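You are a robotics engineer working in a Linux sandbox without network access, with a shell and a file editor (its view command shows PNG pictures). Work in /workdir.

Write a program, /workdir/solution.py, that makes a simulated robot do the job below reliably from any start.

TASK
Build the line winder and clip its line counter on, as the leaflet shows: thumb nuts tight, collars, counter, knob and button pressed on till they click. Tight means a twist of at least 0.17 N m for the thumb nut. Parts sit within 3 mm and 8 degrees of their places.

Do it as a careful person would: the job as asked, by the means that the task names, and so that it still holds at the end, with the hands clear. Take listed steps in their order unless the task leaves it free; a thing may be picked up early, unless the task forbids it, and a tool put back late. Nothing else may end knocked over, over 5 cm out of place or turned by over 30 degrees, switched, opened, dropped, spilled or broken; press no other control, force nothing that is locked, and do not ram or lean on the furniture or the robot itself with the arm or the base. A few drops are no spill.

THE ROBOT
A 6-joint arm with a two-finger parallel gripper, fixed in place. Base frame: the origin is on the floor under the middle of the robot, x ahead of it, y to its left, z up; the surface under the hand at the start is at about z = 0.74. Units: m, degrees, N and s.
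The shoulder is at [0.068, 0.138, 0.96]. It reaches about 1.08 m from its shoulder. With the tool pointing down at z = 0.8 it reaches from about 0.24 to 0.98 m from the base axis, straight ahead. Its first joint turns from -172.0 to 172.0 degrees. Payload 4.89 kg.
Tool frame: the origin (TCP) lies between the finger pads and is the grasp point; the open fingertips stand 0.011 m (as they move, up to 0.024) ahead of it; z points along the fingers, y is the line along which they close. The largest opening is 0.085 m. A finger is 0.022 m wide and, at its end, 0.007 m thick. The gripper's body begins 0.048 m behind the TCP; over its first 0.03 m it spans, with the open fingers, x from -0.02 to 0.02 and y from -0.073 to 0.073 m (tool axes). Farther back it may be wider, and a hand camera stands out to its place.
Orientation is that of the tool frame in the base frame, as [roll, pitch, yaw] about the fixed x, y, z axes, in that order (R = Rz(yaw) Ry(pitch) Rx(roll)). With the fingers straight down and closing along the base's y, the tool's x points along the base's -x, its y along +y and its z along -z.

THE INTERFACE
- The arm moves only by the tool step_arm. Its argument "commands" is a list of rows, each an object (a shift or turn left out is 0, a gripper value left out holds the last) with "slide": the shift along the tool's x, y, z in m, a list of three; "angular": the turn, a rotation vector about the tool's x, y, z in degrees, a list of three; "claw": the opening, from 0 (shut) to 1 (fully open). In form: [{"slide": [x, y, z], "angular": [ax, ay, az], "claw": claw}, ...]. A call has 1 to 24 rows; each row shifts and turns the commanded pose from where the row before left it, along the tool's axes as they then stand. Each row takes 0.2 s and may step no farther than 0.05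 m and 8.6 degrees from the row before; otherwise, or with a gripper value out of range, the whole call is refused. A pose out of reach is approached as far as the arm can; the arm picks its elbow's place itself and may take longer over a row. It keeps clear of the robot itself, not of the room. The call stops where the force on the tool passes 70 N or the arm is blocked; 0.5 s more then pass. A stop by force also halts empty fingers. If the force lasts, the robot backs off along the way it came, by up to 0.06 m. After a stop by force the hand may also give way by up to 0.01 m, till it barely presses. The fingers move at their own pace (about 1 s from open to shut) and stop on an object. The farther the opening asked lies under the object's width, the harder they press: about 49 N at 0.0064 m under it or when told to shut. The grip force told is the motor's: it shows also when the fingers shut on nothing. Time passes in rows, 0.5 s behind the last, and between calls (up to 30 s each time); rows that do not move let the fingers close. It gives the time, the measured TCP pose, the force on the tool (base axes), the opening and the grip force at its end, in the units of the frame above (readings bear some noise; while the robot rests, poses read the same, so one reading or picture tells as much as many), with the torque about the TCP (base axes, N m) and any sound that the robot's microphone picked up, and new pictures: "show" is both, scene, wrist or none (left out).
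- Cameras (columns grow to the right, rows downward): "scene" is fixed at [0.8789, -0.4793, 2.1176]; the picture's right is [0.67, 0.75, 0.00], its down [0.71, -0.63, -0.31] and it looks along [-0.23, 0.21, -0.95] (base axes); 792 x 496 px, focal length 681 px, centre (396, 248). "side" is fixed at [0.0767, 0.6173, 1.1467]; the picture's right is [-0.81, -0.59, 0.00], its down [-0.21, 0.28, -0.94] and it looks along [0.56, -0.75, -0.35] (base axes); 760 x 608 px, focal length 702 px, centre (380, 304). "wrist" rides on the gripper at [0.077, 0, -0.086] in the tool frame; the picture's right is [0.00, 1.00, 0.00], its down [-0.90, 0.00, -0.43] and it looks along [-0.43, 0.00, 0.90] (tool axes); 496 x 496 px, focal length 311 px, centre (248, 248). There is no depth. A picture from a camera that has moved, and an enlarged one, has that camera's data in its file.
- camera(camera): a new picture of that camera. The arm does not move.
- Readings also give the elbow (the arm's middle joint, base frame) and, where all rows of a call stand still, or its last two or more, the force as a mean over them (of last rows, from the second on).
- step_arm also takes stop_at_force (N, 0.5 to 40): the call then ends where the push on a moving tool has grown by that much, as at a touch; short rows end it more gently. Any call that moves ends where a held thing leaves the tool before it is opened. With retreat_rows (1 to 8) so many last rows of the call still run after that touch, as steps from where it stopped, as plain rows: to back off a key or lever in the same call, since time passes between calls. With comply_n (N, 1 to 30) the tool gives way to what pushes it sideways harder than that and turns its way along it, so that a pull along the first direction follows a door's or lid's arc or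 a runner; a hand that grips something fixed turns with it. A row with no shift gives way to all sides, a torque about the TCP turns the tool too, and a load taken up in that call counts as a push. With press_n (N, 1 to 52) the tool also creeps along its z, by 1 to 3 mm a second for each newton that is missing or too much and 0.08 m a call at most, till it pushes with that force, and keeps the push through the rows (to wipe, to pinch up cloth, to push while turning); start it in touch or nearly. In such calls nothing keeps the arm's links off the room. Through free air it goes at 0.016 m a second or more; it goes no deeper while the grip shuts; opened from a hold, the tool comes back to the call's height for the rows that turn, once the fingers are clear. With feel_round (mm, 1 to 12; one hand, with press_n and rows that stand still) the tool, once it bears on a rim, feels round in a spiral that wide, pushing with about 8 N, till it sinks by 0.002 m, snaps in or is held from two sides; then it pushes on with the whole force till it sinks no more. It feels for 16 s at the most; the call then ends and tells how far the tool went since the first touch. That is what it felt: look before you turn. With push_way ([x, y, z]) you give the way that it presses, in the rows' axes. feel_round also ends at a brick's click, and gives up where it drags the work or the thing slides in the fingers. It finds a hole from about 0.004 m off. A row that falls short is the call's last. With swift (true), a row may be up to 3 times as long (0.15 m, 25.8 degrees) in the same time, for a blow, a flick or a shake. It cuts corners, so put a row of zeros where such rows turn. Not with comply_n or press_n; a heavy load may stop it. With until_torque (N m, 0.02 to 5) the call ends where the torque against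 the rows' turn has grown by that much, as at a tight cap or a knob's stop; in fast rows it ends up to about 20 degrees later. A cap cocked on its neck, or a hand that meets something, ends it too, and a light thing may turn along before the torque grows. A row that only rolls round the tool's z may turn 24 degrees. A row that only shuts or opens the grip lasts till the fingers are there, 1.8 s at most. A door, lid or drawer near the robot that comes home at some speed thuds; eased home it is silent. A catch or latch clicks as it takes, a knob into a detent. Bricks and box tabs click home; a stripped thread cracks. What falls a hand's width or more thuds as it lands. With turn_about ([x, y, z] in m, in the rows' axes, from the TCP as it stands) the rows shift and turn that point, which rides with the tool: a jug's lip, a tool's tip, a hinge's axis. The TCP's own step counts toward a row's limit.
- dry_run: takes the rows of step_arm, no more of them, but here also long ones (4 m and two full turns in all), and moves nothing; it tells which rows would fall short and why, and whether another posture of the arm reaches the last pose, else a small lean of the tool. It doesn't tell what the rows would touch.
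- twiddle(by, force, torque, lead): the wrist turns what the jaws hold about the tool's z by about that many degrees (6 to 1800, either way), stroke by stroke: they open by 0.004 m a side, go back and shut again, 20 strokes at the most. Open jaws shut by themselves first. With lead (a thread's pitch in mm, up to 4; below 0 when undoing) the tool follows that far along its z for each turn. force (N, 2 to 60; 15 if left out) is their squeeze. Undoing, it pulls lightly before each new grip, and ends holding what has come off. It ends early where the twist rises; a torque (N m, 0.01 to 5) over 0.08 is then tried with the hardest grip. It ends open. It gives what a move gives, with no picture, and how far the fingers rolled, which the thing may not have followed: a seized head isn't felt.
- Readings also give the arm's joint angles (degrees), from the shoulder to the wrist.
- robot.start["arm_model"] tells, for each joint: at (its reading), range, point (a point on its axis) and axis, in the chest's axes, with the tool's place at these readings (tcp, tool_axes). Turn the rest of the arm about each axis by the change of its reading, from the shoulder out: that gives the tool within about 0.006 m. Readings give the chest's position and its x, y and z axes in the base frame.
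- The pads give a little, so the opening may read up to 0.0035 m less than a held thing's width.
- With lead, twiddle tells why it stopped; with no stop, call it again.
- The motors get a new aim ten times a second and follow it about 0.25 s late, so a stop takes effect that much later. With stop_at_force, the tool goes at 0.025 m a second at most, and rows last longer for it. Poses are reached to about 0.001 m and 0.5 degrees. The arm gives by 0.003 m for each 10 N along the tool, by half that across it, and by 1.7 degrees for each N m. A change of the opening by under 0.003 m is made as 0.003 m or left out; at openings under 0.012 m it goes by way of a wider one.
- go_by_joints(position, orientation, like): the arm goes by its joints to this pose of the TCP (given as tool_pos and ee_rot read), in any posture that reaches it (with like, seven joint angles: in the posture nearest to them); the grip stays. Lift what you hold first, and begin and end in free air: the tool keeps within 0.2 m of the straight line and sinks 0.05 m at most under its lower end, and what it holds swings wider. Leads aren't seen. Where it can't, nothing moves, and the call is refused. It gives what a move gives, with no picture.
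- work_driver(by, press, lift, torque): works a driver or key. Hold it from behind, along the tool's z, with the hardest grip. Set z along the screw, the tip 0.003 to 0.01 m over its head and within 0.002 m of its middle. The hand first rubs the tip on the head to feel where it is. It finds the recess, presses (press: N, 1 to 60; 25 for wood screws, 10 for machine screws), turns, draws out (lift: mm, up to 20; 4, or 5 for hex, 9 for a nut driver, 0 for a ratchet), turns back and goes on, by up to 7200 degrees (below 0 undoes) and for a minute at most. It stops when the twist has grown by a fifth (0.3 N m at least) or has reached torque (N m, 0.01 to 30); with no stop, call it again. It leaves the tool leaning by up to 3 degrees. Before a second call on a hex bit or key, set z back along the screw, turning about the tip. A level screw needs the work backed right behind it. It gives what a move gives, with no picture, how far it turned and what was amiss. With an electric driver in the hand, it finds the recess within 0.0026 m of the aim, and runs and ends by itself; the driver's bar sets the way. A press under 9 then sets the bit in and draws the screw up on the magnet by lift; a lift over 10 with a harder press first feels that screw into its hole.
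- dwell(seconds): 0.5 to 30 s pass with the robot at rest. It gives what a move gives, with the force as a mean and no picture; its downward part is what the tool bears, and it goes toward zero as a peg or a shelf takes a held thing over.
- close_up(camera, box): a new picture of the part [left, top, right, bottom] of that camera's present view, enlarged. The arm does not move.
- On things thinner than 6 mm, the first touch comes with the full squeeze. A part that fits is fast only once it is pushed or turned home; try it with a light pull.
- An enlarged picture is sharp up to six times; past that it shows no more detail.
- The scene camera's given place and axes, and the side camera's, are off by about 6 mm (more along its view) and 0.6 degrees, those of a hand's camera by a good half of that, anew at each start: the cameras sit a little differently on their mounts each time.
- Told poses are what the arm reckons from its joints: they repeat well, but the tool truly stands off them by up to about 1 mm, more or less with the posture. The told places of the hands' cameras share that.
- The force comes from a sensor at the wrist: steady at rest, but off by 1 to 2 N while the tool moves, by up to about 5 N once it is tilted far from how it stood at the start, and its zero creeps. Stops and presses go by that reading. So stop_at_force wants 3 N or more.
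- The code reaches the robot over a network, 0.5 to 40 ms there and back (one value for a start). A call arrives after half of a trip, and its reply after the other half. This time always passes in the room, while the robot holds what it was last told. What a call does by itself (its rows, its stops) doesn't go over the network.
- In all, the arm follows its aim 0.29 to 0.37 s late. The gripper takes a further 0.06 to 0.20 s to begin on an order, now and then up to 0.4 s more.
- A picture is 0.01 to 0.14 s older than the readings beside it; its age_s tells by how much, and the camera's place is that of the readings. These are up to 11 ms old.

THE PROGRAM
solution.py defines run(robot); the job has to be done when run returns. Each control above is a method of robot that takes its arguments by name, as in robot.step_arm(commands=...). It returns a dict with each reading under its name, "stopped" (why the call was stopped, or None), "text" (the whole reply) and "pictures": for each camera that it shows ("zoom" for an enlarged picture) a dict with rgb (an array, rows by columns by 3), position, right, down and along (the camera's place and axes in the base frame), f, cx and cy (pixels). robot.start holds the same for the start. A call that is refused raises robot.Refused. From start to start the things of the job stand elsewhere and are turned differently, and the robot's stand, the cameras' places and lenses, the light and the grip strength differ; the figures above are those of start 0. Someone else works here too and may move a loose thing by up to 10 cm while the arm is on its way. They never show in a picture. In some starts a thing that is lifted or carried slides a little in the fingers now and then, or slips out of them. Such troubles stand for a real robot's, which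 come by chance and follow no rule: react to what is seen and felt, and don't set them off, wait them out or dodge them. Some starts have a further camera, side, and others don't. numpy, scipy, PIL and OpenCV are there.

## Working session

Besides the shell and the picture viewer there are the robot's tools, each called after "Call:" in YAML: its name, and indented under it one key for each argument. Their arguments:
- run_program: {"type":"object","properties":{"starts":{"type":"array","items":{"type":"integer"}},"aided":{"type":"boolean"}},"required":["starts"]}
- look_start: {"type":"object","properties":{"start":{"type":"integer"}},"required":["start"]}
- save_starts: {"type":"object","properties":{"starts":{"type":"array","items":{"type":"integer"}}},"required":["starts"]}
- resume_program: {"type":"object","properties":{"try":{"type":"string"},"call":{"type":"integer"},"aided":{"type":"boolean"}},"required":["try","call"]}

Start 0 reads:
time: 0.0
tool_pos: [0.5248, 0.1057, 1.0478]
ee_rot: [180.0, 0.0, 179.9]
force: [0.0, 0.0, 0.0]
ft_torque: [0.0, 0.0, 0.0]
grip_width: 0.0851
grasp_force: 0.0
joint angles: [-3.5, -3.1, 0.0, 107.1, 104.0, 90.0, -3.4]
elbow: [0.0383, 0.008, 1.3842]
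chest position: [0.0, 0.0001, 0.9602]
chest axes: [[1.0, -0.0004, 0.0], [0.0004, 1.0, 0.0], [0.0, 0.0, 1.0]]
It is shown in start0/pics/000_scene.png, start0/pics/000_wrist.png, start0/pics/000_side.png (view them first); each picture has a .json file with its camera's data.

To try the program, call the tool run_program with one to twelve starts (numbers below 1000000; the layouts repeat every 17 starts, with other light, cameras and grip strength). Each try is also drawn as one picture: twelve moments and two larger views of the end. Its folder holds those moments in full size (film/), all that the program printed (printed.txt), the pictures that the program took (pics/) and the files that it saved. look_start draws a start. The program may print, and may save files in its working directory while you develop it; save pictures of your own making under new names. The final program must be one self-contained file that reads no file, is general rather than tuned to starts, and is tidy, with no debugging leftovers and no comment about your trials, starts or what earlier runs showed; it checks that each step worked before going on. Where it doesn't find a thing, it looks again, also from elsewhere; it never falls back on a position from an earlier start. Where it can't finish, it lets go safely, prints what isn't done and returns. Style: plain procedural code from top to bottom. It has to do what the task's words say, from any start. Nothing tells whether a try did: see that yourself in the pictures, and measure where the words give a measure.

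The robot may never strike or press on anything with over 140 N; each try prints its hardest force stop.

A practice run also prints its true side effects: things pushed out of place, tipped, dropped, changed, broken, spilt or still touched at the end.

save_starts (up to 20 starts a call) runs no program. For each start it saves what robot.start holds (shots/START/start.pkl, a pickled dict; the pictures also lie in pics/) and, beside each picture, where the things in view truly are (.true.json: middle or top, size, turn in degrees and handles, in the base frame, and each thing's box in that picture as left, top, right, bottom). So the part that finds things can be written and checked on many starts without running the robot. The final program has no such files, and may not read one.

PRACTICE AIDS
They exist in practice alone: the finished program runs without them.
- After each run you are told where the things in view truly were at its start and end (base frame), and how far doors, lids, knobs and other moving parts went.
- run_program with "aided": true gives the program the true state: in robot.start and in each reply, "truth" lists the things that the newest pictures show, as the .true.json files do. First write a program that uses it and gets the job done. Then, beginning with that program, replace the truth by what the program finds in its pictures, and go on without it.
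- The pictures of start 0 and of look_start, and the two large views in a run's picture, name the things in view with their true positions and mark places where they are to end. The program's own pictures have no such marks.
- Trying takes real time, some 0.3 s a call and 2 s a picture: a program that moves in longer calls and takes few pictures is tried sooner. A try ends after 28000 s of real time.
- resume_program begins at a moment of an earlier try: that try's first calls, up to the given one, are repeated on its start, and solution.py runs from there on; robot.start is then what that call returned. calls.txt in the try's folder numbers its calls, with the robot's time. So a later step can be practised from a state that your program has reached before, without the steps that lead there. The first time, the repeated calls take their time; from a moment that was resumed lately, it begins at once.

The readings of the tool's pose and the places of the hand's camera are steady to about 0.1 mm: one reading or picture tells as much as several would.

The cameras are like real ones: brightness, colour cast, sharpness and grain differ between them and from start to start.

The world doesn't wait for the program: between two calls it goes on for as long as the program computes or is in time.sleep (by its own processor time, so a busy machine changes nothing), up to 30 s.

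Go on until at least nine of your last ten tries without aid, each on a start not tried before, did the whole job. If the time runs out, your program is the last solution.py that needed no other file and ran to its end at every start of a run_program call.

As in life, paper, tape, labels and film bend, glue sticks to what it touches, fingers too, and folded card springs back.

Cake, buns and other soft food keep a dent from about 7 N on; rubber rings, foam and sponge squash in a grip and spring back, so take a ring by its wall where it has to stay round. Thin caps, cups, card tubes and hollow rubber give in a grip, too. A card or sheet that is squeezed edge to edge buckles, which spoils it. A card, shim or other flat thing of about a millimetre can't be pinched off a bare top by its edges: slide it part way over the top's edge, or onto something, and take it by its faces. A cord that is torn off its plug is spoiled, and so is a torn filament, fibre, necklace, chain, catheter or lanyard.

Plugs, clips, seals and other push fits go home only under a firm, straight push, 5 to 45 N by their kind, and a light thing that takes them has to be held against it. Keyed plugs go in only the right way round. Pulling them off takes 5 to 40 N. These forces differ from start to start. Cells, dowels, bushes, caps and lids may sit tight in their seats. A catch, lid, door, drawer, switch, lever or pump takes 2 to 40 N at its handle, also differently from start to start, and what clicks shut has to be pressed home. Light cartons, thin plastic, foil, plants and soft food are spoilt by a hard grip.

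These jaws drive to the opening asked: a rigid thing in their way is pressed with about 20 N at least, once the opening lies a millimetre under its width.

```bash
cd /workdir; ls -laR . | head -50; cat start0/pics/*.json; nproc; free -g; python3 -V
```

```text
.:
total 16
drwxr-xr-x  4 agent agent 4096 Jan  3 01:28 .
drwxr-xr-x 22 root  root  4096 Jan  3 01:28 ..
drwxr-xr-x  2 agent agent 4096 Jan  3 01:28 pics
drwxr-xr-x  3 agent agent 4096 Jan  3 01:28 start0

./pics:
total 8
drwxr-xr-x 2 agent agent 4096 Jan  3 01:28 .
drwxr-xr-x 4 agent agent 4096 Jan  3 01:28 ..

./start0:
total 12
drwxr-xr-x 3 agent agent 4096 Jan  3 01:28 .
drwxr-xr-x 4 agent agent 4096 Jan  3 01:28 ..
drwxr-xr-x 2 agent agent 4096 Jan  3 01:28 pics

./start0/pics:
total 1572
drwxr-xr-x 2 agent agent   4096 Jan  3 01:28 .
drwxr-xr-x 3 agent agent   4096 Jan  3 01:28 ..
-rw-r--r-- 1 agent agent    196 Jan  1  1970 000_scene.json
-rw-r--r-- 1 agent agent 570438 Jan  1  1970 000_scene.png
-rw-r--r-- 1 agent agent    198 Jan  1  1970 000_side.json
-rw-r--r-- 1 agent agent 631874 Jan  1  1970 000_side.png
-rw-r--r-- 1 agent agent    196 Jan  1  1970 000_wrist.json
-rw-r--r-- 1 agent agent 380739 Jan  1  1970 000_wrist.png
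{"position": [0.8789, -0.4793, 2.1176], "right": [0.6653, 0.7465, 0.0], "down": [0.7091, -0.632, -0.3126], "along": [-0.2334, 0.208, -0.9499], "f": 681.4, "cx": 396.0, "cy": 248.0, "age_s": 0.108}{"position": [0.0767, 0.6173, 1.1467], "right": [-0.8055, -0.5926, 0.0], "down": [-0.2068, 0.2811, -0.9371], "along": [0.5553, -0.7549, -0.349], "f": 701.9, "cx": 380.0, "cy": 304.0, "age_s": 0.118}{"position": [0.4484, 0.1066, 1.133], "right": [0.0016, 1.0, -0.0002], "down": [0.9025, -0.0014, 0.4306], "along": [0.4306, -0.0008, -0.9025], "f": 311.0, "cx": 248.0, "cy": 248.0, "age_s": 0.024}2
               total        used        free      shared  buff/cache   available
Mem:               3           0           3           0           0           3
Swap:              0           0           0
Python 3.13.15
```

View /workdir/start0/pics/000_scene.png

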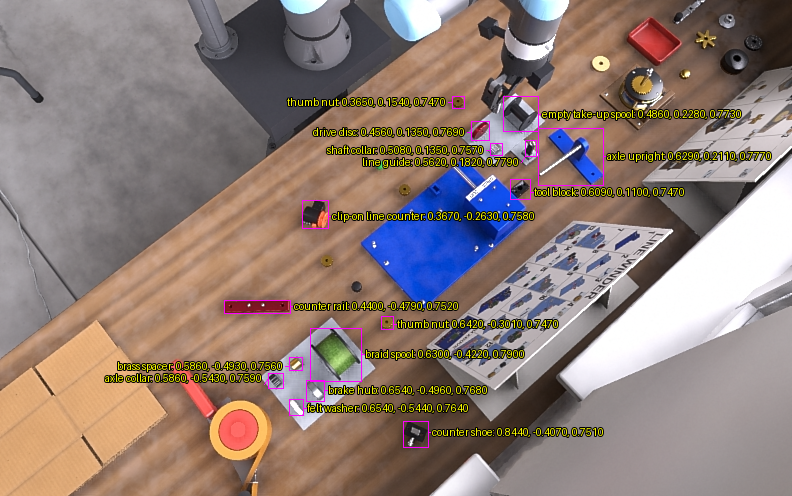

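View /workdir/start0/pics/000_wrist.png

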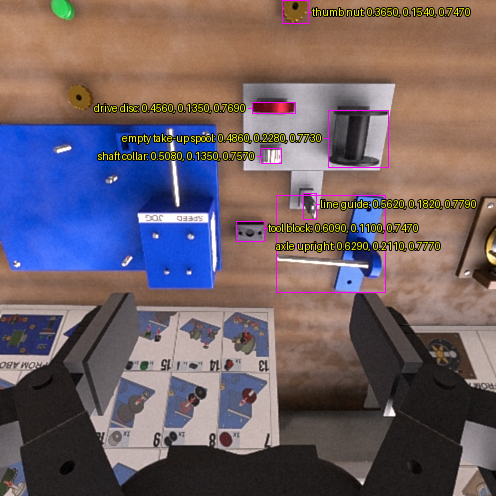

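View /workdir/start0/pics/000_side.png

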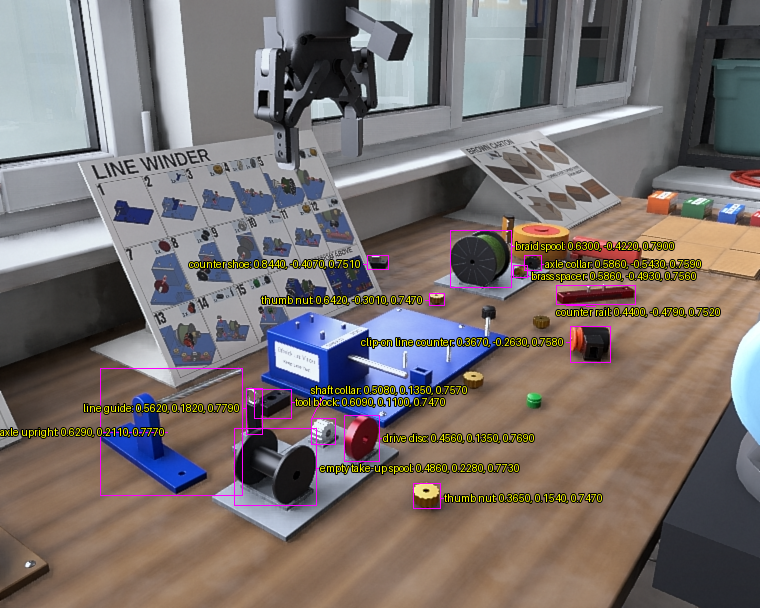

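Call:
save_starts:
  starts: [0,1,2,3,4,5,6,7,8,9,10,11,12,13,14,15,16]

```text
shots/0: start.pkl, pics/000_scene.true.json, pics/000_wrist.true.json, pics/000_side.true.json
shots/1: start.pkl, pics/000_scene.true.json, pics/000_wrist.true.json, pics/000_side.true.json
shots/2: start.pkl, pics/000_scene.true.json, pics/000_wrist.true.json, pics/000_side.true.json
shots/3: start.pkl, pics/000_scene.true.json, pics/000_wrist.true.json, pics/000_side.true.json
shots/4: start.pkl, pics/000_scene.true.json, pics/000_wrist.true.json, pics/000_side.true.json
shots/5: start.pkl, pics/000_scene.true.json, pics/000_wrist.true.json, pics/000_side.true.json
shots/6: start.pkl, pics/000_scene.true.json, pics/000_wrist.true.json, pics/000_side.true.json
shots/7: start.pkl, pics/000_scene.true.json, pics/000_wrist.true.json, pics/000_side.true.json
shots/8: start.pkl, pics/000_scene.true.json, pics/000_wrist.true.json, pics/000_side.true.json
shots/9: start.pkl, pics/000_scene.true.json, pics/000_wrist.true.json, pics/000_side.true.json
shots/10: start.pkl, pics/000_scene.true.json, pics/000_wrist.true.json, pics/000_side.true.json
shots/11: start.pkl, pics/000_scene.true.json, pics/000_wrist.true.json, pics/000_side.true.json
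shots/12: start.pkl, pics/000_scene.true.json, pics/000_wrist.true.json, pics/000_side.true.json
shots/13: start.pkl, pics/000_scene.true.json, pics/000_wrist.true.json, pics/000_side.true.json
shots/14: start.pkl, pics/000_scene.true.json, pics/000_wrist.true.json, pics/000_side.true.json
shots/15: start.pkl, pics/000_scene.true.json, pics/000_wrist.true.json, pics/000_side.true.json
shots/16: start.pkl, pics/000_scene.true.json, pics/000_wrist.true.json, pics/000_side.true.json
```

```bash
cd /workdir; ls shots/0 shots/0/pics; cat shots/0/pics/000_scene.true.json; echo; python3 -c "
import pickle
s=pickle.load(open('shots/0/start.pkl','rb'))
for k,v in s.items():
    if k!='pictures': print(k,v)
"; pip list 2>/dev/null
```

```text
shots/0:
pics
start.pkl

shots/0/pics:
000_scene.json
000_scene.png
000_scene.true.json
000_side.json
000_side.png
000_side.true.json
000_wrist.json
000_wrist.png
000_wrist.true.json
{"time_s": 0.0, "things": [{"name": "axle upright", "centre": [0.629, 0.211, 0.777], "size": [0.074, 0.144, 0.137], "yaw": 85.0, "tilt": 90, "foot_top_z": [0.74, 0.814], "box": [538, 128, 603, 185]}, {"name": "brake hub", "centre": [0.654, -0.496, 0.768], "size": [0.044, 0.044, 0.012], "yaw": 0.0, "tilt": 90, "foot_top_z": [0.742, 0.793], "box": [306, 380, 324, 401]}, {"name": "felt washer", "centre": [0.654, -0.544, 0.764], "size": [0.036, 0.036, 0.008], "yaw": 0.0, "tilt": 90, "foot_top_z": [0.742, 0.785], "box": [289, 399, 303, 415]}, {"name": "braid spool", "centre": [0.63, -0.422, 0.79], "size": [0.09, 0.09, 0.054], "yaw": 0.0, "tilt": 90, "foot_top_z": [0.737, 0.843], "box": [310, 328, 361, 381]}, {"name": "brass spacer", "centre": [0.586, -0.493, 0.756], "size": [0.02, 0.02, 0.018], "yaw": 0.0, "tilt": 90, "foot_top_z": [0.744, 0.768], "box": [289, 357,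 302, 370]}, {"name": "drive disc", "centre": [0.456, 0.135, 0.769], "size": [0.046, 0.046, 0.01], "yaw": -90.0, "tilt": 90, "foot_top_z": [0.742, 0.796], "box": [471, 121, 489, 140]}, {"name": "empty take-up spool", "centre": [0.486, 0.228, 0.773], "size": [0.056, 0.056, 0.054], "yaw": -90.0, "tilt": 90, "foot_top_z": [0.741, 0.806], "box": [503, 96, 538, 131]}, {"name": "counter rail", "centre": [0.44, -0.479, 0.752], "size": [0.132, 0.022, 0.024], "yaw": -130.0, "tilt": 0, "foot_top_z": [0.74, 0.764], "box": [224, 300, 290, 313]}, {"name": "counter shoe", "centre": [0.844, -0.407, 0.751], "size": [0.042, 0.041, 0.022], "yaw": 25.0, "tilt": 0, "foot_top_z": [0.74, 0.762], "box": [403, 421, 428, 447]}, {"name": "line guide", "centre": [0.562, 0.182, 0.779], "size": [0.008, 0.019, 0.065], "yaw": -90.0, "tilt": 0, "foot_top_z": [0.746, 0.811], "box": [525, 140, 536, 156]}, {"name": "tool block", "centre": [0.609, 0.11, 0.747], "size": [0.038, 0.024, 0.014], "yaw": -90.0, "tilt": 0, "foot_top_z": [0.74, 0.754], "box": [510, 179, 530, 199]}, {"name": "axle collar", "centre": [0.586, -0.543, 0.759], "size": [0.027, 0.027, 0.014], "yaw": 0.0, "tilt": 90, "foot_top_z": [0.743, 0.775], "box": [268, 373, 283, 388]}, {"name": "shaft collar", "centre": [0.508, 0.135, 0.757], "size": [0.023, 0.023, 0.014], "yaw": -90.0, "tilt": 90, "foot_top_z": [0.744, 0.771], "box": [490, 143, 502, 155]}, {"name": "clip-on line counter", "centre": [0.367, -0.263, 0.758], "size": [0.037, 0.049, 0.056], "yaw": 121.0, "tilt": 83, "foot_top_z": [0.736, 0.78], "box": [302, 200, 328, 228]}, {"name": "thumb nut", "centre": [0.365, 0.154, 0.747], "size": [0.024, 0.024, 0.015], "yaw": -165.0, "tilt": 0, "foot_top_z": [0.74, 0.755], "box": [452, 96, 464, 108]}, {"name": "thumb nut", "centre": [0.642, -0.301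, 0.747], "size": [0.024, 0.024, 0.015], "yaw": -132.0, "tilt": 0, "foot_top_z": [0.74, 0.755], "box": [381, 316, 393, 329]}]}
stopped None
text time: 0.0
tool_pos: [0.5248, 0.1057, 1.0478]
ee_rot: [180.0, 0.0, 179.9]
force: [0.0, 0.0, 0.0]
ft_torque: [0.0, 0.0, 0.0]
grip_width: 0.0851
grasp_force: 0.0
joint angles: [-3.5, -3.1, 0.0, 107.1, 104.0, 90.0, -3.4]
elbow: [0.0383, 0.008, 1.3842]
chest position: [0.0, 0.0001, 0.9602]
chest axes: [[1.0, -0.0004, 0.0], [0.0004, 1.0, 0.0], [0.0, 0.0, 1.0]]
time 0.0
tool_pos [0.5248, 0.1057, 1.0478]
ee_rot [180.0, 0.0, 179.9]
force [0.0, 0.0, 0.0]
ft_torque [0.0, 0.0, 0.0]
grip_width 0.0851
grasp_force 0.0
joint angles [-3.5, -3.1, 0.0, 107.1, 104.0, 90.0, -3.4]
elbow [0.0383, 0.008, 1.3842]
chest position [0.0, 0.0001, 0.9602]
chest axes [[1.0, -0.0004, 0.0], [0.0004, 1.0, 0.0], [0.0, 0.0, 1.0]]
arm_model {'at': [-3.48, -3.09, 0.0, 107.05, 103.97, 90.01, -3.41], 'range': [[-170.0, 170.0], [-95.0, 112.0], [0.0, 0.0], [2.0, 164.0], [-66.0, 273.0], [-170.0, 170.0], [-175.0, 175.0]], 'point': [[0.06, 0.0, 0.0], [0.0684, 0.1377, 0.0], [0.0684, 0.1377, 0.0], [0.0375, 0.0084, 0.4244], [0.4173, -0.0147, 0.3298], [0.425, 0.112, 0.3298], [0.5248, 0.1059, 0.2298]], 'axis': [[0.0, 0.0, 1.0], [0.0608, 0.9982, 0.0], [0.0, 0.0, 0.0], [0.0608, 0.9982, 0.0], [-0.0608, -0.9982, 0.0], [-0.9982, 0.0608, -0.0001], [0.0001, -0.0002, -1.0]], 'slides': [False, False, False, False, False, False, False], 'tcp': [0.5248, 0.1059, 0.0878], 'tool_axes': [[-1.0, 0.0013, -0.0001], [0.0013, 1.0, -0.0002], [0.0001, -0.0002, -1.0]]}
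```

```bash
cd /workdir; python3 -c "
from PIL import Image
ims=[Image.open(f'shots/{i}/pics/000_scene.png') for i in range(17)]
print([i.size for i in ims])
for k in range(3):
    M=Image.new('RGB',(792*2,496*3))
    for j,im in enumerate(ims[k*6:k*6+6]): M.paste(im,((j%2)*792,(j//2)*496))
    M.save(f'm{k}.png')
import json
for i in range(17):
    print(i,json.load(open(f'shots/{i}/pics/000_scene.json')))
import pickle
for i in range(17):
    s=pickle.load(open(f'shots/{i}/start.pkl','rb'))
    print(i,s['tool_pos'],s['ee_rot'],s['joint angles'],s['chest position'],list(s['pictures']),s['pictures']['wrist']['f'])
"; python3 -c "import cv2,scipy,numpy; print(cv2.__version__,scipy.__version__,numpy.__version__)"; which gcc g++ cc; python3 -c "import torch"; python3 -c "import sklearn";  python3 -c "import matplotlib"; python3 -c "import numba"
```

```text
[(792, 496), (792, 496), (792, 496), (792, 496), (792, 496), (792, 496), (792, 496), (792, 496), (792, 496), (792, 496), (792, 496), (792, 496), (792, 496), (792, 496), (792, 496), (792, 496), (792, 496)]
0 {'position': [0.8789, -0.4793, 2.1176], 'right': [0.6653, 0.7465, 0.0], 'down': [0.7091, -0.632, -0.3126], 'along': [-0.2334, 0.208, -0.9499], 'f': 681.4, 'cx': 396.0, 'cy': 248.0, 'age_s': 0.108}
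1 {'position': [0.554, 0.4663, 1.8527], 'right': [-0.9997, -0.0252, 0.0], 'down': [-0.0247, 0.9815, -0.1901], 'along': [0.0048, -0.19, -0.9818], 'f': 455.1, 'cx': 396.0, 'cy': 248.0, 'age_s': 0.046}
2 {'position': [0.6794, 0.237, 1.9042], 'right': [0.2011, 0.9796, 0.0], 'down': [0.9772, -0.2006, -0.07], 'along': [-0.0686, 0.0141, -0.9975], 'f': 541.8, 'cx': 396.0, 'cy': 248.0, 'age_s': 0.101}
3 {'position': [0.3742, 0.1277, 1.8149], 'right': [0.6789, -0.7342, 0.0], 'down': [-0.7047, -0.6517, -0.2806], 'along': [0.206, 0.1905, -0.9598], 'f': 600.4, 'cx': 396.0, 'cy': 248.0, 'age_s': 0.025}
4 {'position': [0.5045, 0.0032, 1.865], 'right': [0.9653, -0.2611, 0.0], 'down': [-0.2474, -0.9146, -0.3198], 'along': [0.0835, 0.3087, -0.9475], 'f': 558.6, 'cx': 396.0, 'cy': 248.0, 'age_s': 0.031}
5 {'position': [0.3289, -0.0985, 2.156], 'right': [0.8778, -0.479, 0.0], 'down': [-0.4538, -0.8316, -0.3201], 'along': [0.1534, 0.281, -0.9474], 'f': 681.4, 'cx': 396.0, 'cy': 248.0, 'age_s': 0.023}
6 {'position': [0.5574, 0.2133, 1.8995], 'right': [0.8662, -0.4997, 0.0], 'down': [-0.4889, -0.8476, -0.2062], 'along': [0.1031, 0.1787, -0.9785], 'f': 626.5, 'cx': 396.0, 'cy': 248.0, 'age_s': 0.05}
7 {'position': [0.5454, 0.1655, 1.9145], 'right': [0.9591, -0.2829, 0.0], 'down': [-0.2799, -0.9491, -0.1442], 'along': [0.0408, 0.1383, -0.9895], 'f': 480.0, 'cx': 396.0, 'cy': 248.0, 'age_s': 0.044}
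8 {'position': [0.5161, 0.0501, 1.8438], 'right': [0.8952, -0.4458, 0.0], 'down': [-0.4363, -0.8761, -0.205], 'along': [0.0914, 0.1835, -0.9788], 'f': 617.9, 'cx': 396.0, 'cy': 248.0, 'age_s': 0.067}
9 {'position': [0.8332, 0.4062, 1.877], 'right': [-0.5962, 0.8028, 0.0], 'down': [0.7526, 0.559, -0.3481], 'along': [-0.2794, -0.2075, -0.9375], 'f': 641.8, 'cx': 396.0, 'cy': 248.0, 'age_s': 0.048}
10 {'position': [0.4336, 0.0025, 1.8268], 'right': [0.8819, -0.4713, 0.0], 'down': [-0.4519, -0.8456, -0.2842], 'along': [0.1339, 0.2506, -0.9588], 'f': 663.4, 'cx': 396.0, 'cy': 248.0, 'age_s': 0.105}
11 {'position': [0.8792, -0.0995, 1.8682], 'right': [-0.1144, 0.9934, 0.0], 'down': [0.9751, 0.1123, -0.191], 'along': [-0.1897, -0.0219, -0.9816], 'f': 676.4, 'cx': 396.0, 'cy': 248.0, 'age_s': 0.085}
12 {'position': [0.7678, 0.3146, 2.2606], 'right': [-0.4449, 0.8956, 0.0], 'down': [0.8821, 0.4382, -0.173], 'along': [-0.1549, -0.077, -0.9849], 'f': 681.4, 'cx': 396.0, 'cy': 248.0, 'age_s': 0.048}
13 {'position': [0.6122, -0.1488, 1.8148], 'right': [0.9995, -0.0323, 0.0], 'down': [-0.0299, -0.9259, -0.3767], 'along': [0.0122, 0.3765, -0.9263], 'f': 523.1, 'cx': 396.0, 'cy': 248.0, 'age_s': 0.038}
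14 {'position': [0.3083, 0.3184, 1.8306], 'right': [0.1649, -0.9863, 0.0], 'down': [-0.9582, -0.1601, -0.2373], 'along': [0.234, 0.0391, -0.9714], 'f': 524.8, 'cx': 396.0, 'cy': 248.0, 'age_s': 0.07}
15 {'position': [0.2811, -0.457, 1.8708], 'right': [0.769, -0.6393, 0.0], 'down': [-0.6276, -0.755, -0.1899], 'along': [0.1214, 0.146, -0.9818], 'f': 406.5, 'cx': 396.0, 'cy': 248.0, 'age_s': 0.045}
16 {'position': [0.2303, -0.4297, 1.8317], 'right': [0.4471, -0.8945, 0.0], 'down': [-0.8507, -0.4252, -0.309], 'along': [0.2764, 0.1381, -0.9511], 'f': 596.9, 'cx': 396.0, 'cy': 248.0, 'age_s': 0.04}
0 [0.5248, 0.1057, 1.0478] [180.0, 0.0, 179.9] [-3.5, -3.1, 0.0, 107.1, 104.0, 90.0, -3.4] [0.0, 0.0001, 0.9602] ['scene', 'wrist', 'side'] 311.0
1 [0.4667, 0.3981, 1.0333] [-180.0, 0.0, -180.0] [30.8, 10.2, 0.0, 95.0, 105.2, 90.0, 30.7] [0.0001, 0.0, 0.9599] ['scene', 'wrist', 'side'] 311.0
2 [0.3014, 0.3948, 1.0113] [180.0, 0.0, -179.9] [41.7, -3.6, 0.0, 113.1, 109.5, 90.0, 41.7] [-0.0001, -0.0, 0.96] ['scene', 'wrist', 'side'] 311.0
3 [0.2045, 0.3868, 1.0921] [179.8, 0.1, 180.0] [50.6, -13.6, 0.0, 109.4, 95.9, 90.0, 50.5] [0.0, 0.0, 0.96] ['scene', 'wrist', 'side'] 311.0
4 [0.5445, -0.0559, 1.0381] [180.0, 0.0, -180.0] [-22.5, -1.2, 0.0, 106.7, 105.5, 90.0, -22.5] [-0.0, 0.0, 0.9599] ['scene', 'wrist', 'side'] 311.0
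5 [0.5301, 0.1813, 1.0661] [-180.0, 0.0, 180.0] [5.7, 0.2, 0.0, 101.1, 101.3, 90.0, 5.6] [0.0002, 0.0001, 0.9601] ['scene', 'wrist', 'side'] 311.0
6 [0.5798, -0.0413, 1.0633] [180.0, 0.0, -180.0] [-19.4, 2.7, 0.0, 99.0, 101.7, 90.0, -19.4] [-0.0001, 0.0, 0.9598] ['scene', 'wrist', 'side'] 311.0
7 [0.2575, 0.4729, 1.0547] [-180.0, 0.1, 180.0] [52.2, 1.7, 0.0, 101.3, 103.1, 90.1, 52.2] [-0.0, 0.0, 0.9601] ['scene', 'wrist', 'side'] 311.0
8 [0.5566, -0.0656, 1.0885] [180.0, 0.0, -180.0] [-23.1, -0.7, 0.0, 98.7, 98.0, 90.0, -23.1] [0.0, 0.0003, 0.9602] ['scene', 'wrist', 'side'] 311.0
9 [0.6244, 0.0534, 1.0655] [-180.0, 0.1, -180.0] [-8.3, 8.8, 0.0, 91.8, 100.7, 90.0, -8.3] [-0.0, -0.0, 0.9599] ['scene', 'wrist', 'side'] 311.0
10 [0.5788, -0.1224, 1.1104] [180.0, 0.0, -180.0] [-27.9, 3.4, 0.0, 91.3, 94.7, 90.0, -27.9] [0.0, -0.0002, 0.9601] ['scene', 'wrist', 'side'] 311.0
11 [0.53, -0.2606, 1.061] [-180.0, 0.0, 180.0] [-43.4, 5.0, 0.0, 96.9, 101.9, 90.0, -43.4] [0.0001, -0.0001, 0.9599] ['scene', 'wrist', 'side'] 311.0
12 [0.4614, 0.2646, 1.0906] [180.0, 0.1, 180.0] [17.2, -3.7, 0.0, 101.2, 97.7, 90.0, 17.2] [-0.0001, -0.0001, 0.9599] ['scene', 'wrist', 'side'] 311.0
13 [0.2273, 0.5179, 1.025] [180.0, 0.0, -180.0] [57.9, 7.1, 0.0, 99.9, 107.0, 90.0, 57.9] [-0.0001, 0.0001, 0.96] ['scene', 'wrist', 'side'] 311.0
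14 [0.2924, 0.3173, 1.0325] [-179.9, -0.1, -179.9] [33.8, -14.9, 0.0, 119.1, 104.0, 90.0, 33.8] [0.0, -0.0001, 0.9598] ['scene', 'wrist', 'side'] 311.0
15 [0.5583, 0.055, 1.0332] [180.0, 0.0, 180.0] [-9.2, 0.9, 0.0, 105.4, 106.3, 90.0, -9.3] [-0.0001, -0.0, 0.96] ['scene', 'wrist', 'side'] 311.0
16 [0.343, -0.3446, 1.0431] [-180.0, 0.0, 179.8] [-68.1, -7.4, 0.0, 111.6, 104.2, 90.1, -67.9] [0.0, -0.0001, 0.96] ['scene', 'wrist', 'side'] 311.0
4.12.0 1.16.1 2.3.5which: no gcc in (/usr/local/sbin:/usr/local/bin:/usr/sbin:/usr/bin:/sbin:/bin)
which: no g++ in (/usr/local/sbin:/usr/local/bin:/usr/sbin:/usr/bin:/sbin:/bin)
which: no cc in (/usr/local/sbin:/usr/local/bin:/usr/sbin:/usr/bin:/sbin:/bin)
Traceback (most recent call last):
  File "<string>", line 1, in <module>
    import torch
ModuleNotFoundError: No module named 'torch'
Traceback (most recent call last):
  File "<string>", line 1, in <module>
    import sklearn
ModuleNotFoundError: No module named 'sklearn'
Traceback (most recent call last):
  File "<string>", line 1, in <module>
    import matplotlib
ModuleNotFoundError: No module named 'matplotlib'
Traceback (most recent call last):
  File "<string>", line 1, in <module>
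    import numba
ModuleNotFoundError: No module named 'numba'
```

View /workdir/m0.png

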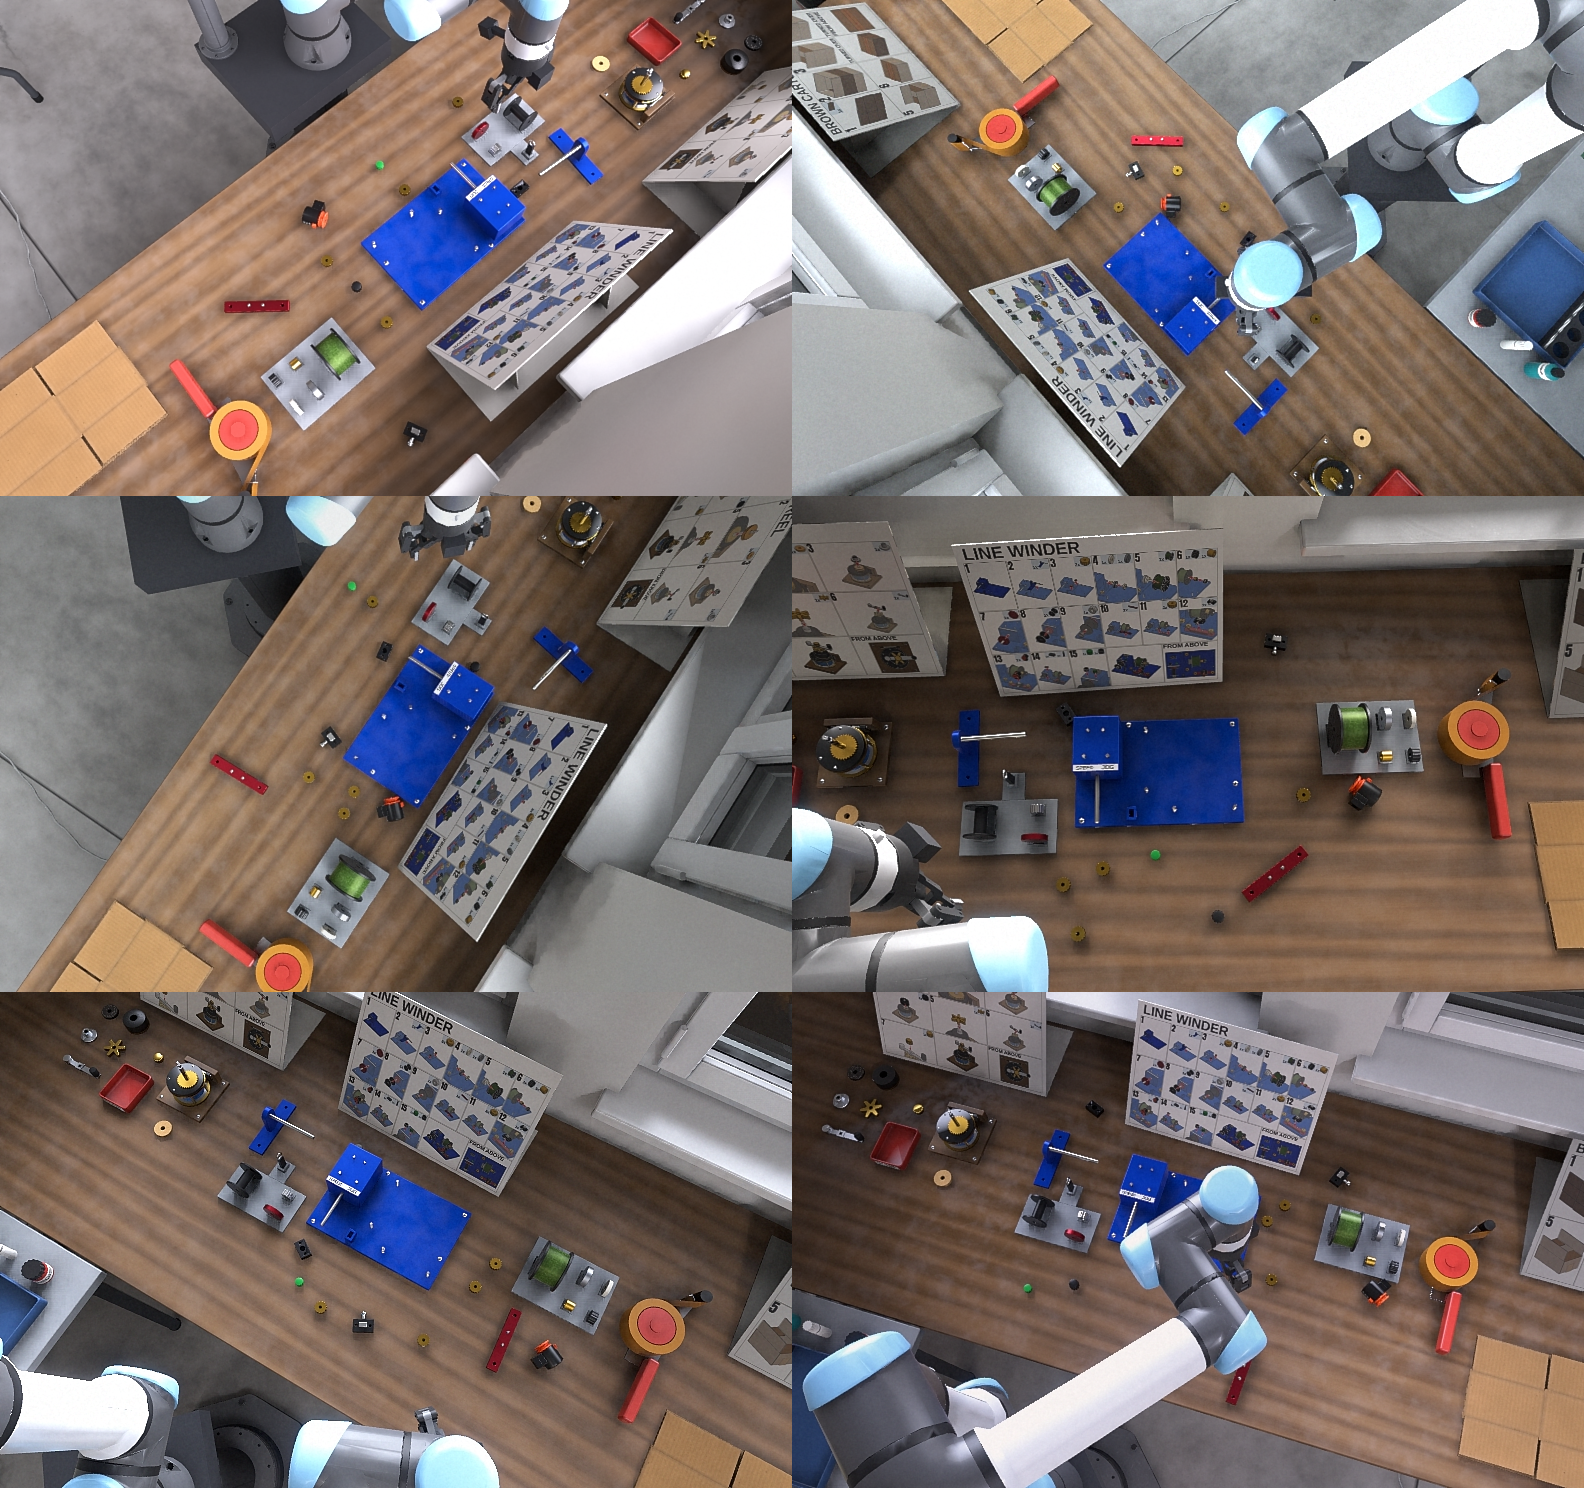

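```bash
cd /workdir; cat > solution.py <<'EOF'
import numpy as np, os, sys, pickle
from scipy.spatial.transform import Rotation as Rot

def pose(r):
    return np.array(r["tool_pos"]), Rot.from_euler("xyz", r["ee_rot"], degrees=True).as_matrix()

def run(robot):
    print(os.getcwd(), __file__, os.listdir('.'), os.path.exists('/workdir/m0.png'))
    print([m for m in dir(robot) if not m.startswith('_')])
    print(robot.start.keys())
    for t in robot.start.get('truth',[]): print(t)
    st = {'r': robot.start}
    def move(p, R, **kw):
        p0, R0 = pose(st['r'])
        rv = Rot.from_matrix(R0.T @ R).as_rotvec()
        n = int(max(1, np.ceil(np.linalg.norm(p - p0) / 0.045), np.ceil(np.degrees(np.linalg.norm(rv)) / 8)))
        rows = []
        for i in range(n):
            Ri = R0 @ Rot.from_rotvec(rv * i / n).as_matrix()
            rows.append({"slide": list(Ri.T @ (p - p0) / n), "angular": list(np.degrees(rv) / n)})
        for i in range(0, n, 24):
            st['r'] = robot.step_arm(commands=rows[i:i + 24], **kw)
        print(st['r']['text'])
    r = robot.close_up(camera='side', box=[70, 120, 390, 390])
    print(r['text'])
    def look(cam, target, up):
        a = np.array(target) - np.array(cam); a = a / np.linalg.norm(a)
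        rt = np.cross(a, up); rt /= np.linalg.norm(rt)
        dn = np.cross(a, rt)
        C = np.array([rt, dn, a]).T
        Ct = np.array([[0, 1, 0], [-0.9025, 0, -0.4306], [-0.4306, 0, 0.9025]]).T
        R = C @ Ct.T
        p = np.array(cam) - R @ np.array([0.077, 0, -0.086])
        move(p, R)
    look([0.55, -0.04, 1.12], [0.80, -0.04, 0.85], np.array([-1., 0, -1]))
    r = robot.camera(camera='wrist')
    for box in ([60,60,260,260],[240,60,440,260],[60,200,260,400],[240,200,440,400]):
        robot.close_up(camera='wrist', box=box)
EOF
```

```text
(no output)
```

Call:
run_program:
  starts: [0]
  aided: true

```text
start 0: the program ran to its end; ended at 2 s after 7 calls; force stops 0; side effects: none; picture: runs/002_start0/film.png
truly, at the start (base frame, m): axle upright middle [0.629, 0.211, 0.777], turned 85.0 degrees; brake hub middle [0.654, -0.496, 0.768], turned 0.0 degrees; felt washer middle [0.654, -0.544, 0.764], turned 0.0 degrees; braid spool middle [0.63, -0.422, 0.79], turned 0.0 degrees; brass spacer middle [0.586, -0.493, 0.756], turned 0.0 degrees; drive disc middle [0.456, 0.135, 0.769], turned -90.0 degrees; empty take-up spool middle [0.486, 0.228, 0.773], turned -90.0 degrees; counter rail middle [0.44, -0.479, 0.752], turned -130.0 degrees; counter shoe middle [0.844, -0.407, 0.751], turned 25.0 degrees; line guide middle [0.562, 0.182, 0.779], turned -90.0 degrees; tool block middle [0.609, 0.11, 0.747], turned -90.0 degrees; axle collar middle [0.586, -0.543, 0.759], turned 0.0 degrees; shaft collar middle [0.508, 0.135, 0.757], turned -90.0 degrees; clip-on line counter middle [0.367, -0.263, 0.758], turned 121.0 degrees; thumb nut middle [0.365, 0.154, 0.747], turned -165.0 degrees; thumb nut middle [0.642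, -0.301, 0.747], turned -132.0 degrees
truly, at the end (base frame, m): axle upright middle [0.629, 0.211, 0.777], turned 85.0 degrees; brake hub middle [0.654, -0.496, 0.768], turned 0.0 degrees; felt washer middle [0.654, -0.544, 0.764], turned 0.0 degrees; braid spool middle [0.63, -0.422, 0.79], turned 0.0 degrees; brass spacer middle [0.586, -0.493, 0.756], turned 0.0 degrees; drive disc middle [0.456, 0.135, 0.769], turned -90.0 degrees; empty take-up spool middle [0.486, 0.228, 0.773], turned -90.0 degrees; counter rail middle [0.44, -0.479, 0.752], turned -130.0 degrees; counter shoe middle [0.844, -0.407, 0.751], turned 25.0 degrees; line guide middle [0.562, 0.182, 0.779], turned -90.0 degrees; tool block middle [0.609, 0.11, 0.747], turned -90.0 degrees; axle collar middle [0.586, -0.543, 0.759], turned 0.0 degrees; shaft collar middle [0.508, 0.135, 0.757], turned -90.0 degrees; clip-on line counter middle [0.367, -0.263, 0.758], turned 121.0 degrees; thumb nut middle [0.365, 0.154, 0.747], turned -165.0 degrees; thumb nut middle [0.642, -0.301, 0.747], turned -132.0 degrees
 [0.742, 0.793]}
{'name': 'felt washer', 'centre': [0.654, -0.544, 0.764], 'size': [0.036, 0.036, 0.008], 'yaw': 0.0, 'tilt': 90, 'foot_top_z': [0.742, 0.785]}
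{'name': 'braid spool', 'centre': [0.63, -0.422, 0.79], 'size': [0.09, 0.09, 0.054], 'yaw': 0.0, 'tilt': 90, 'foot_top_z': [0.737, 0.843]}
{'name': 'brass spacer', 'centre': [0.586, -0.493, 0.756], 'size': [0.02, 0.02, 0.018], 'yaw': 0.0, 'tilt': 90, 'foot_top_z': [0.744, 0.768]}
{'name': 'drive disc', 'centre': [0.456, 0.135, 0.769], 'size': [0.046, 0.046, 0.01], 'yaw': -90.0, 'tilt': 90, 'foot_top_z': [0.742, 0.796]}
{'name': 'empty take-up spool', 'centre': [0.486, 0.228, 0.773], 'size': [0.056, 0.056, 0.054], 'yaw': -90.0, 'tilt': 90, 'foot_top_z': [0.741, 0.806]}
{'name': 'counter rail', 'centre': [0.44, -0.479, 0.752], 'size': [0.132, 0.022, 0.024], 'yaw': -130.0, 'tilt': 0, 'foot_top_z': [0.74, 0.764]}
{'name': 'counter shoe', 'centre': [0.844, -0.407, 0.751], 'size': [0.042, 0.041, 0.022], 'yaw': 25.0, 'tilt': 0, 'foot_top_z': [0.74, 0.762]}
{'name': 'line guide', 'centre': [0.562, 0.182, 0.779], 'size': [0.008, 0.019, 0.065], 'yaw': -90.0, 'tilt': 0, 'foot_top_z': [0.746, 0.811]}
{'name': 'tool block', 'centre': [0.609, 0.11, 0.747], 'size': [0.038, 0.024, 0.014], 'yaw': -90.0, 'tilt': 0, 'foot_top_z': [0.74, 0.754]}
{'name': 'axle collar', 'centre': [0.586, -0.543, 0.759], 'size': [0.027, 0.027, 0.014], 'yaw': 0.0, 'tilt': 90, 'foot_top_z': [0.743, 0.775]}
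{'name': 'shaft collar', 'centre': [0.508, 0.135, 0.757], 'size': [0.023, 0.023, 0.014], 'yaw': -90.0, 'tilt': 90, 'foot_top_z': [0.744, 0.771]}
{'name': 'clip-on line counter', 'centre': [0.367, -0.263, 0.758], 'size': [0.037, 0.049, 0.056], 'yaw': 121.0, 'tilt': 83, 'foot_top_z': [0.736, 0.78]}
{'name': 'thumb nut', 'centre': [0.365, 0.154, 0.747], 'size': [0.024, 0.024, 0.015], 'yaw': -165.0, 'tilt': 0, 'foot_top_z': [0.74, 0.755]}
{'name': 'thumb nut', 'centre': [0.642, -0.301, 0.747], 'size': [0.024, 0.024, 0.015], 'yaw': -132.0, 'tilt': 0, 'foot_top_z': [0.74, 0.755]}
2.25 times; it has an f, cx and cy of its own
time: 1.7
tool_pos: [0.6491, -0.04, 1.0604]
ee_rot: [179.9, 17.3, -179.9]
force: [-0.4, 0.7, -0.4]
ft_torque: [-0.14, -0.1, -0.06]
grip_width: 0.0851
grasp_force: 0.1
joint angles: [-19.5, 4.3, 0.0, 103.6, 124.3, 84.2, -18.8]
elbow: [0.0921, -0.0041, 1.384]
joints allow a turn about the tool's z of: [190.0, -150.0]
chest position: [0.0, 0.0001, 0.9602]
chest axes: [[1.0, -0.0001, 0.0], [0.0001, 1.0, 0.0], [0.0, 0.0, 1.0]]
```

```bash
cd /workdir; ls -R runs/002_start0; head -c 1500 runs/002_start0/printed.txt; cat runs/002_start0/calls.txt
```

```text
runs/002_start0:
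calls.txt
film
film.png
pics
printed.txt
solution.py

runs/002_start0/film:
00_0s.png
01_0s.png
02_0s.png
03_0s.png
04_0s.png
05_0s.png
06_2s.png
07_2s.png
08_2s.png
09_2s.png
10_2s.png
11_2s.png

runs/002_start0/pics:
000_scene.json
000_scene.png
000_side.json
000_side.png
000_wrist.json
000_wrist.png
001_zoom.json
001_zoom.png
003_wrist.json
003_wrist.png
004_zoom.json
004_zoom.png
005_zoom.json
005_zoom.png
006_zoom.json
006_zoom.png
007_zoom.json
007_zoom.png
/workdir/runs/002_start0 solution.py ['.link', 'solution.py', 'printed.txt', 'pics'] True
['Refused', 'start']
dict_keys(['stopped', 'text', 'time', 'tool_pos', 'ee_rot', 'force', 'ft_torque', 'grip_width', 'grasp_force', 'joint angles', 'elbow', 'chest position', 'chest axes', 'truth', 'pictures', 'arm_model'])
{'name': 'axle upright', 'centre': [0.629, 0.211, 0.777], 'size': [0.074, 0.144, 0.137], 'yaw': 85.0, 'tilt': 90, 'foot_top_z': [0.74, 0.814]}
{'name': 'brake hub', 'centre': [0.654, -0.496, 0.768], 'size': [0.044, 0.044, 0.012], 'yaw': 0.0, 'tilt': 90, 'foot_top_z': [0.742, 0.793]}
{'name': 'felt washer', 'centre': [0.654, -0.544, 0.764], 'size': [0.036, 0.036, 0.008], 'yaw': 0.0, 'tilt': 90, 'foot_top_z': [0.742, 0.785]}
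{'name': 'braid spool', 'centre': [0.63, -0.422, 0.79], 'size': [0.09, 0.09, 0.054], 'yaw': 0.0, 'tilt': 90, 'foot_top_z': [0.737, 0.843]}
{'name': 'brass spacer', 'centre': [0.586, -0.493, 0.756], 'size': [0.02, 0.02, 0.018], 'yaw': 0.0, 'tilt': 90, 'foot_top_z': [0.744, 0.768]}
{'name': 'drive disc', 'centre': [0.456, 0.135, 0.769], 'size': [0.046, 0.046, 0.01], 'yaw': -90.0, 'tilt': 90, 'foot_top_z': [0.742, 0.796]}
{'name': 'empty take-up spool', 'centre': [0.486, 0.228, 0.773], 'size': [0.056, 0.056, 0.054], 'yaw': -90.0, 'tilt': 90, 'foot_top_z': [0.741, 0.806]}
{'name': 'counter rail', 'centre': [0.44, -0.479, 0.752], 'size': [0.132, 0.022, 0.024], 'yaw': -130.0, 'tilt': 0, 'foot_top_z': [0.74, 0.764]}
{'name': 'counter shoe', 'centre': [0.841 0.1 s close_up
2 1.7 s step_arm
3 1.7 s camera
4 1.7 s close_up
5 1.7 s close_up
6 1.7 s close_up
7 1.7 s close_up
```

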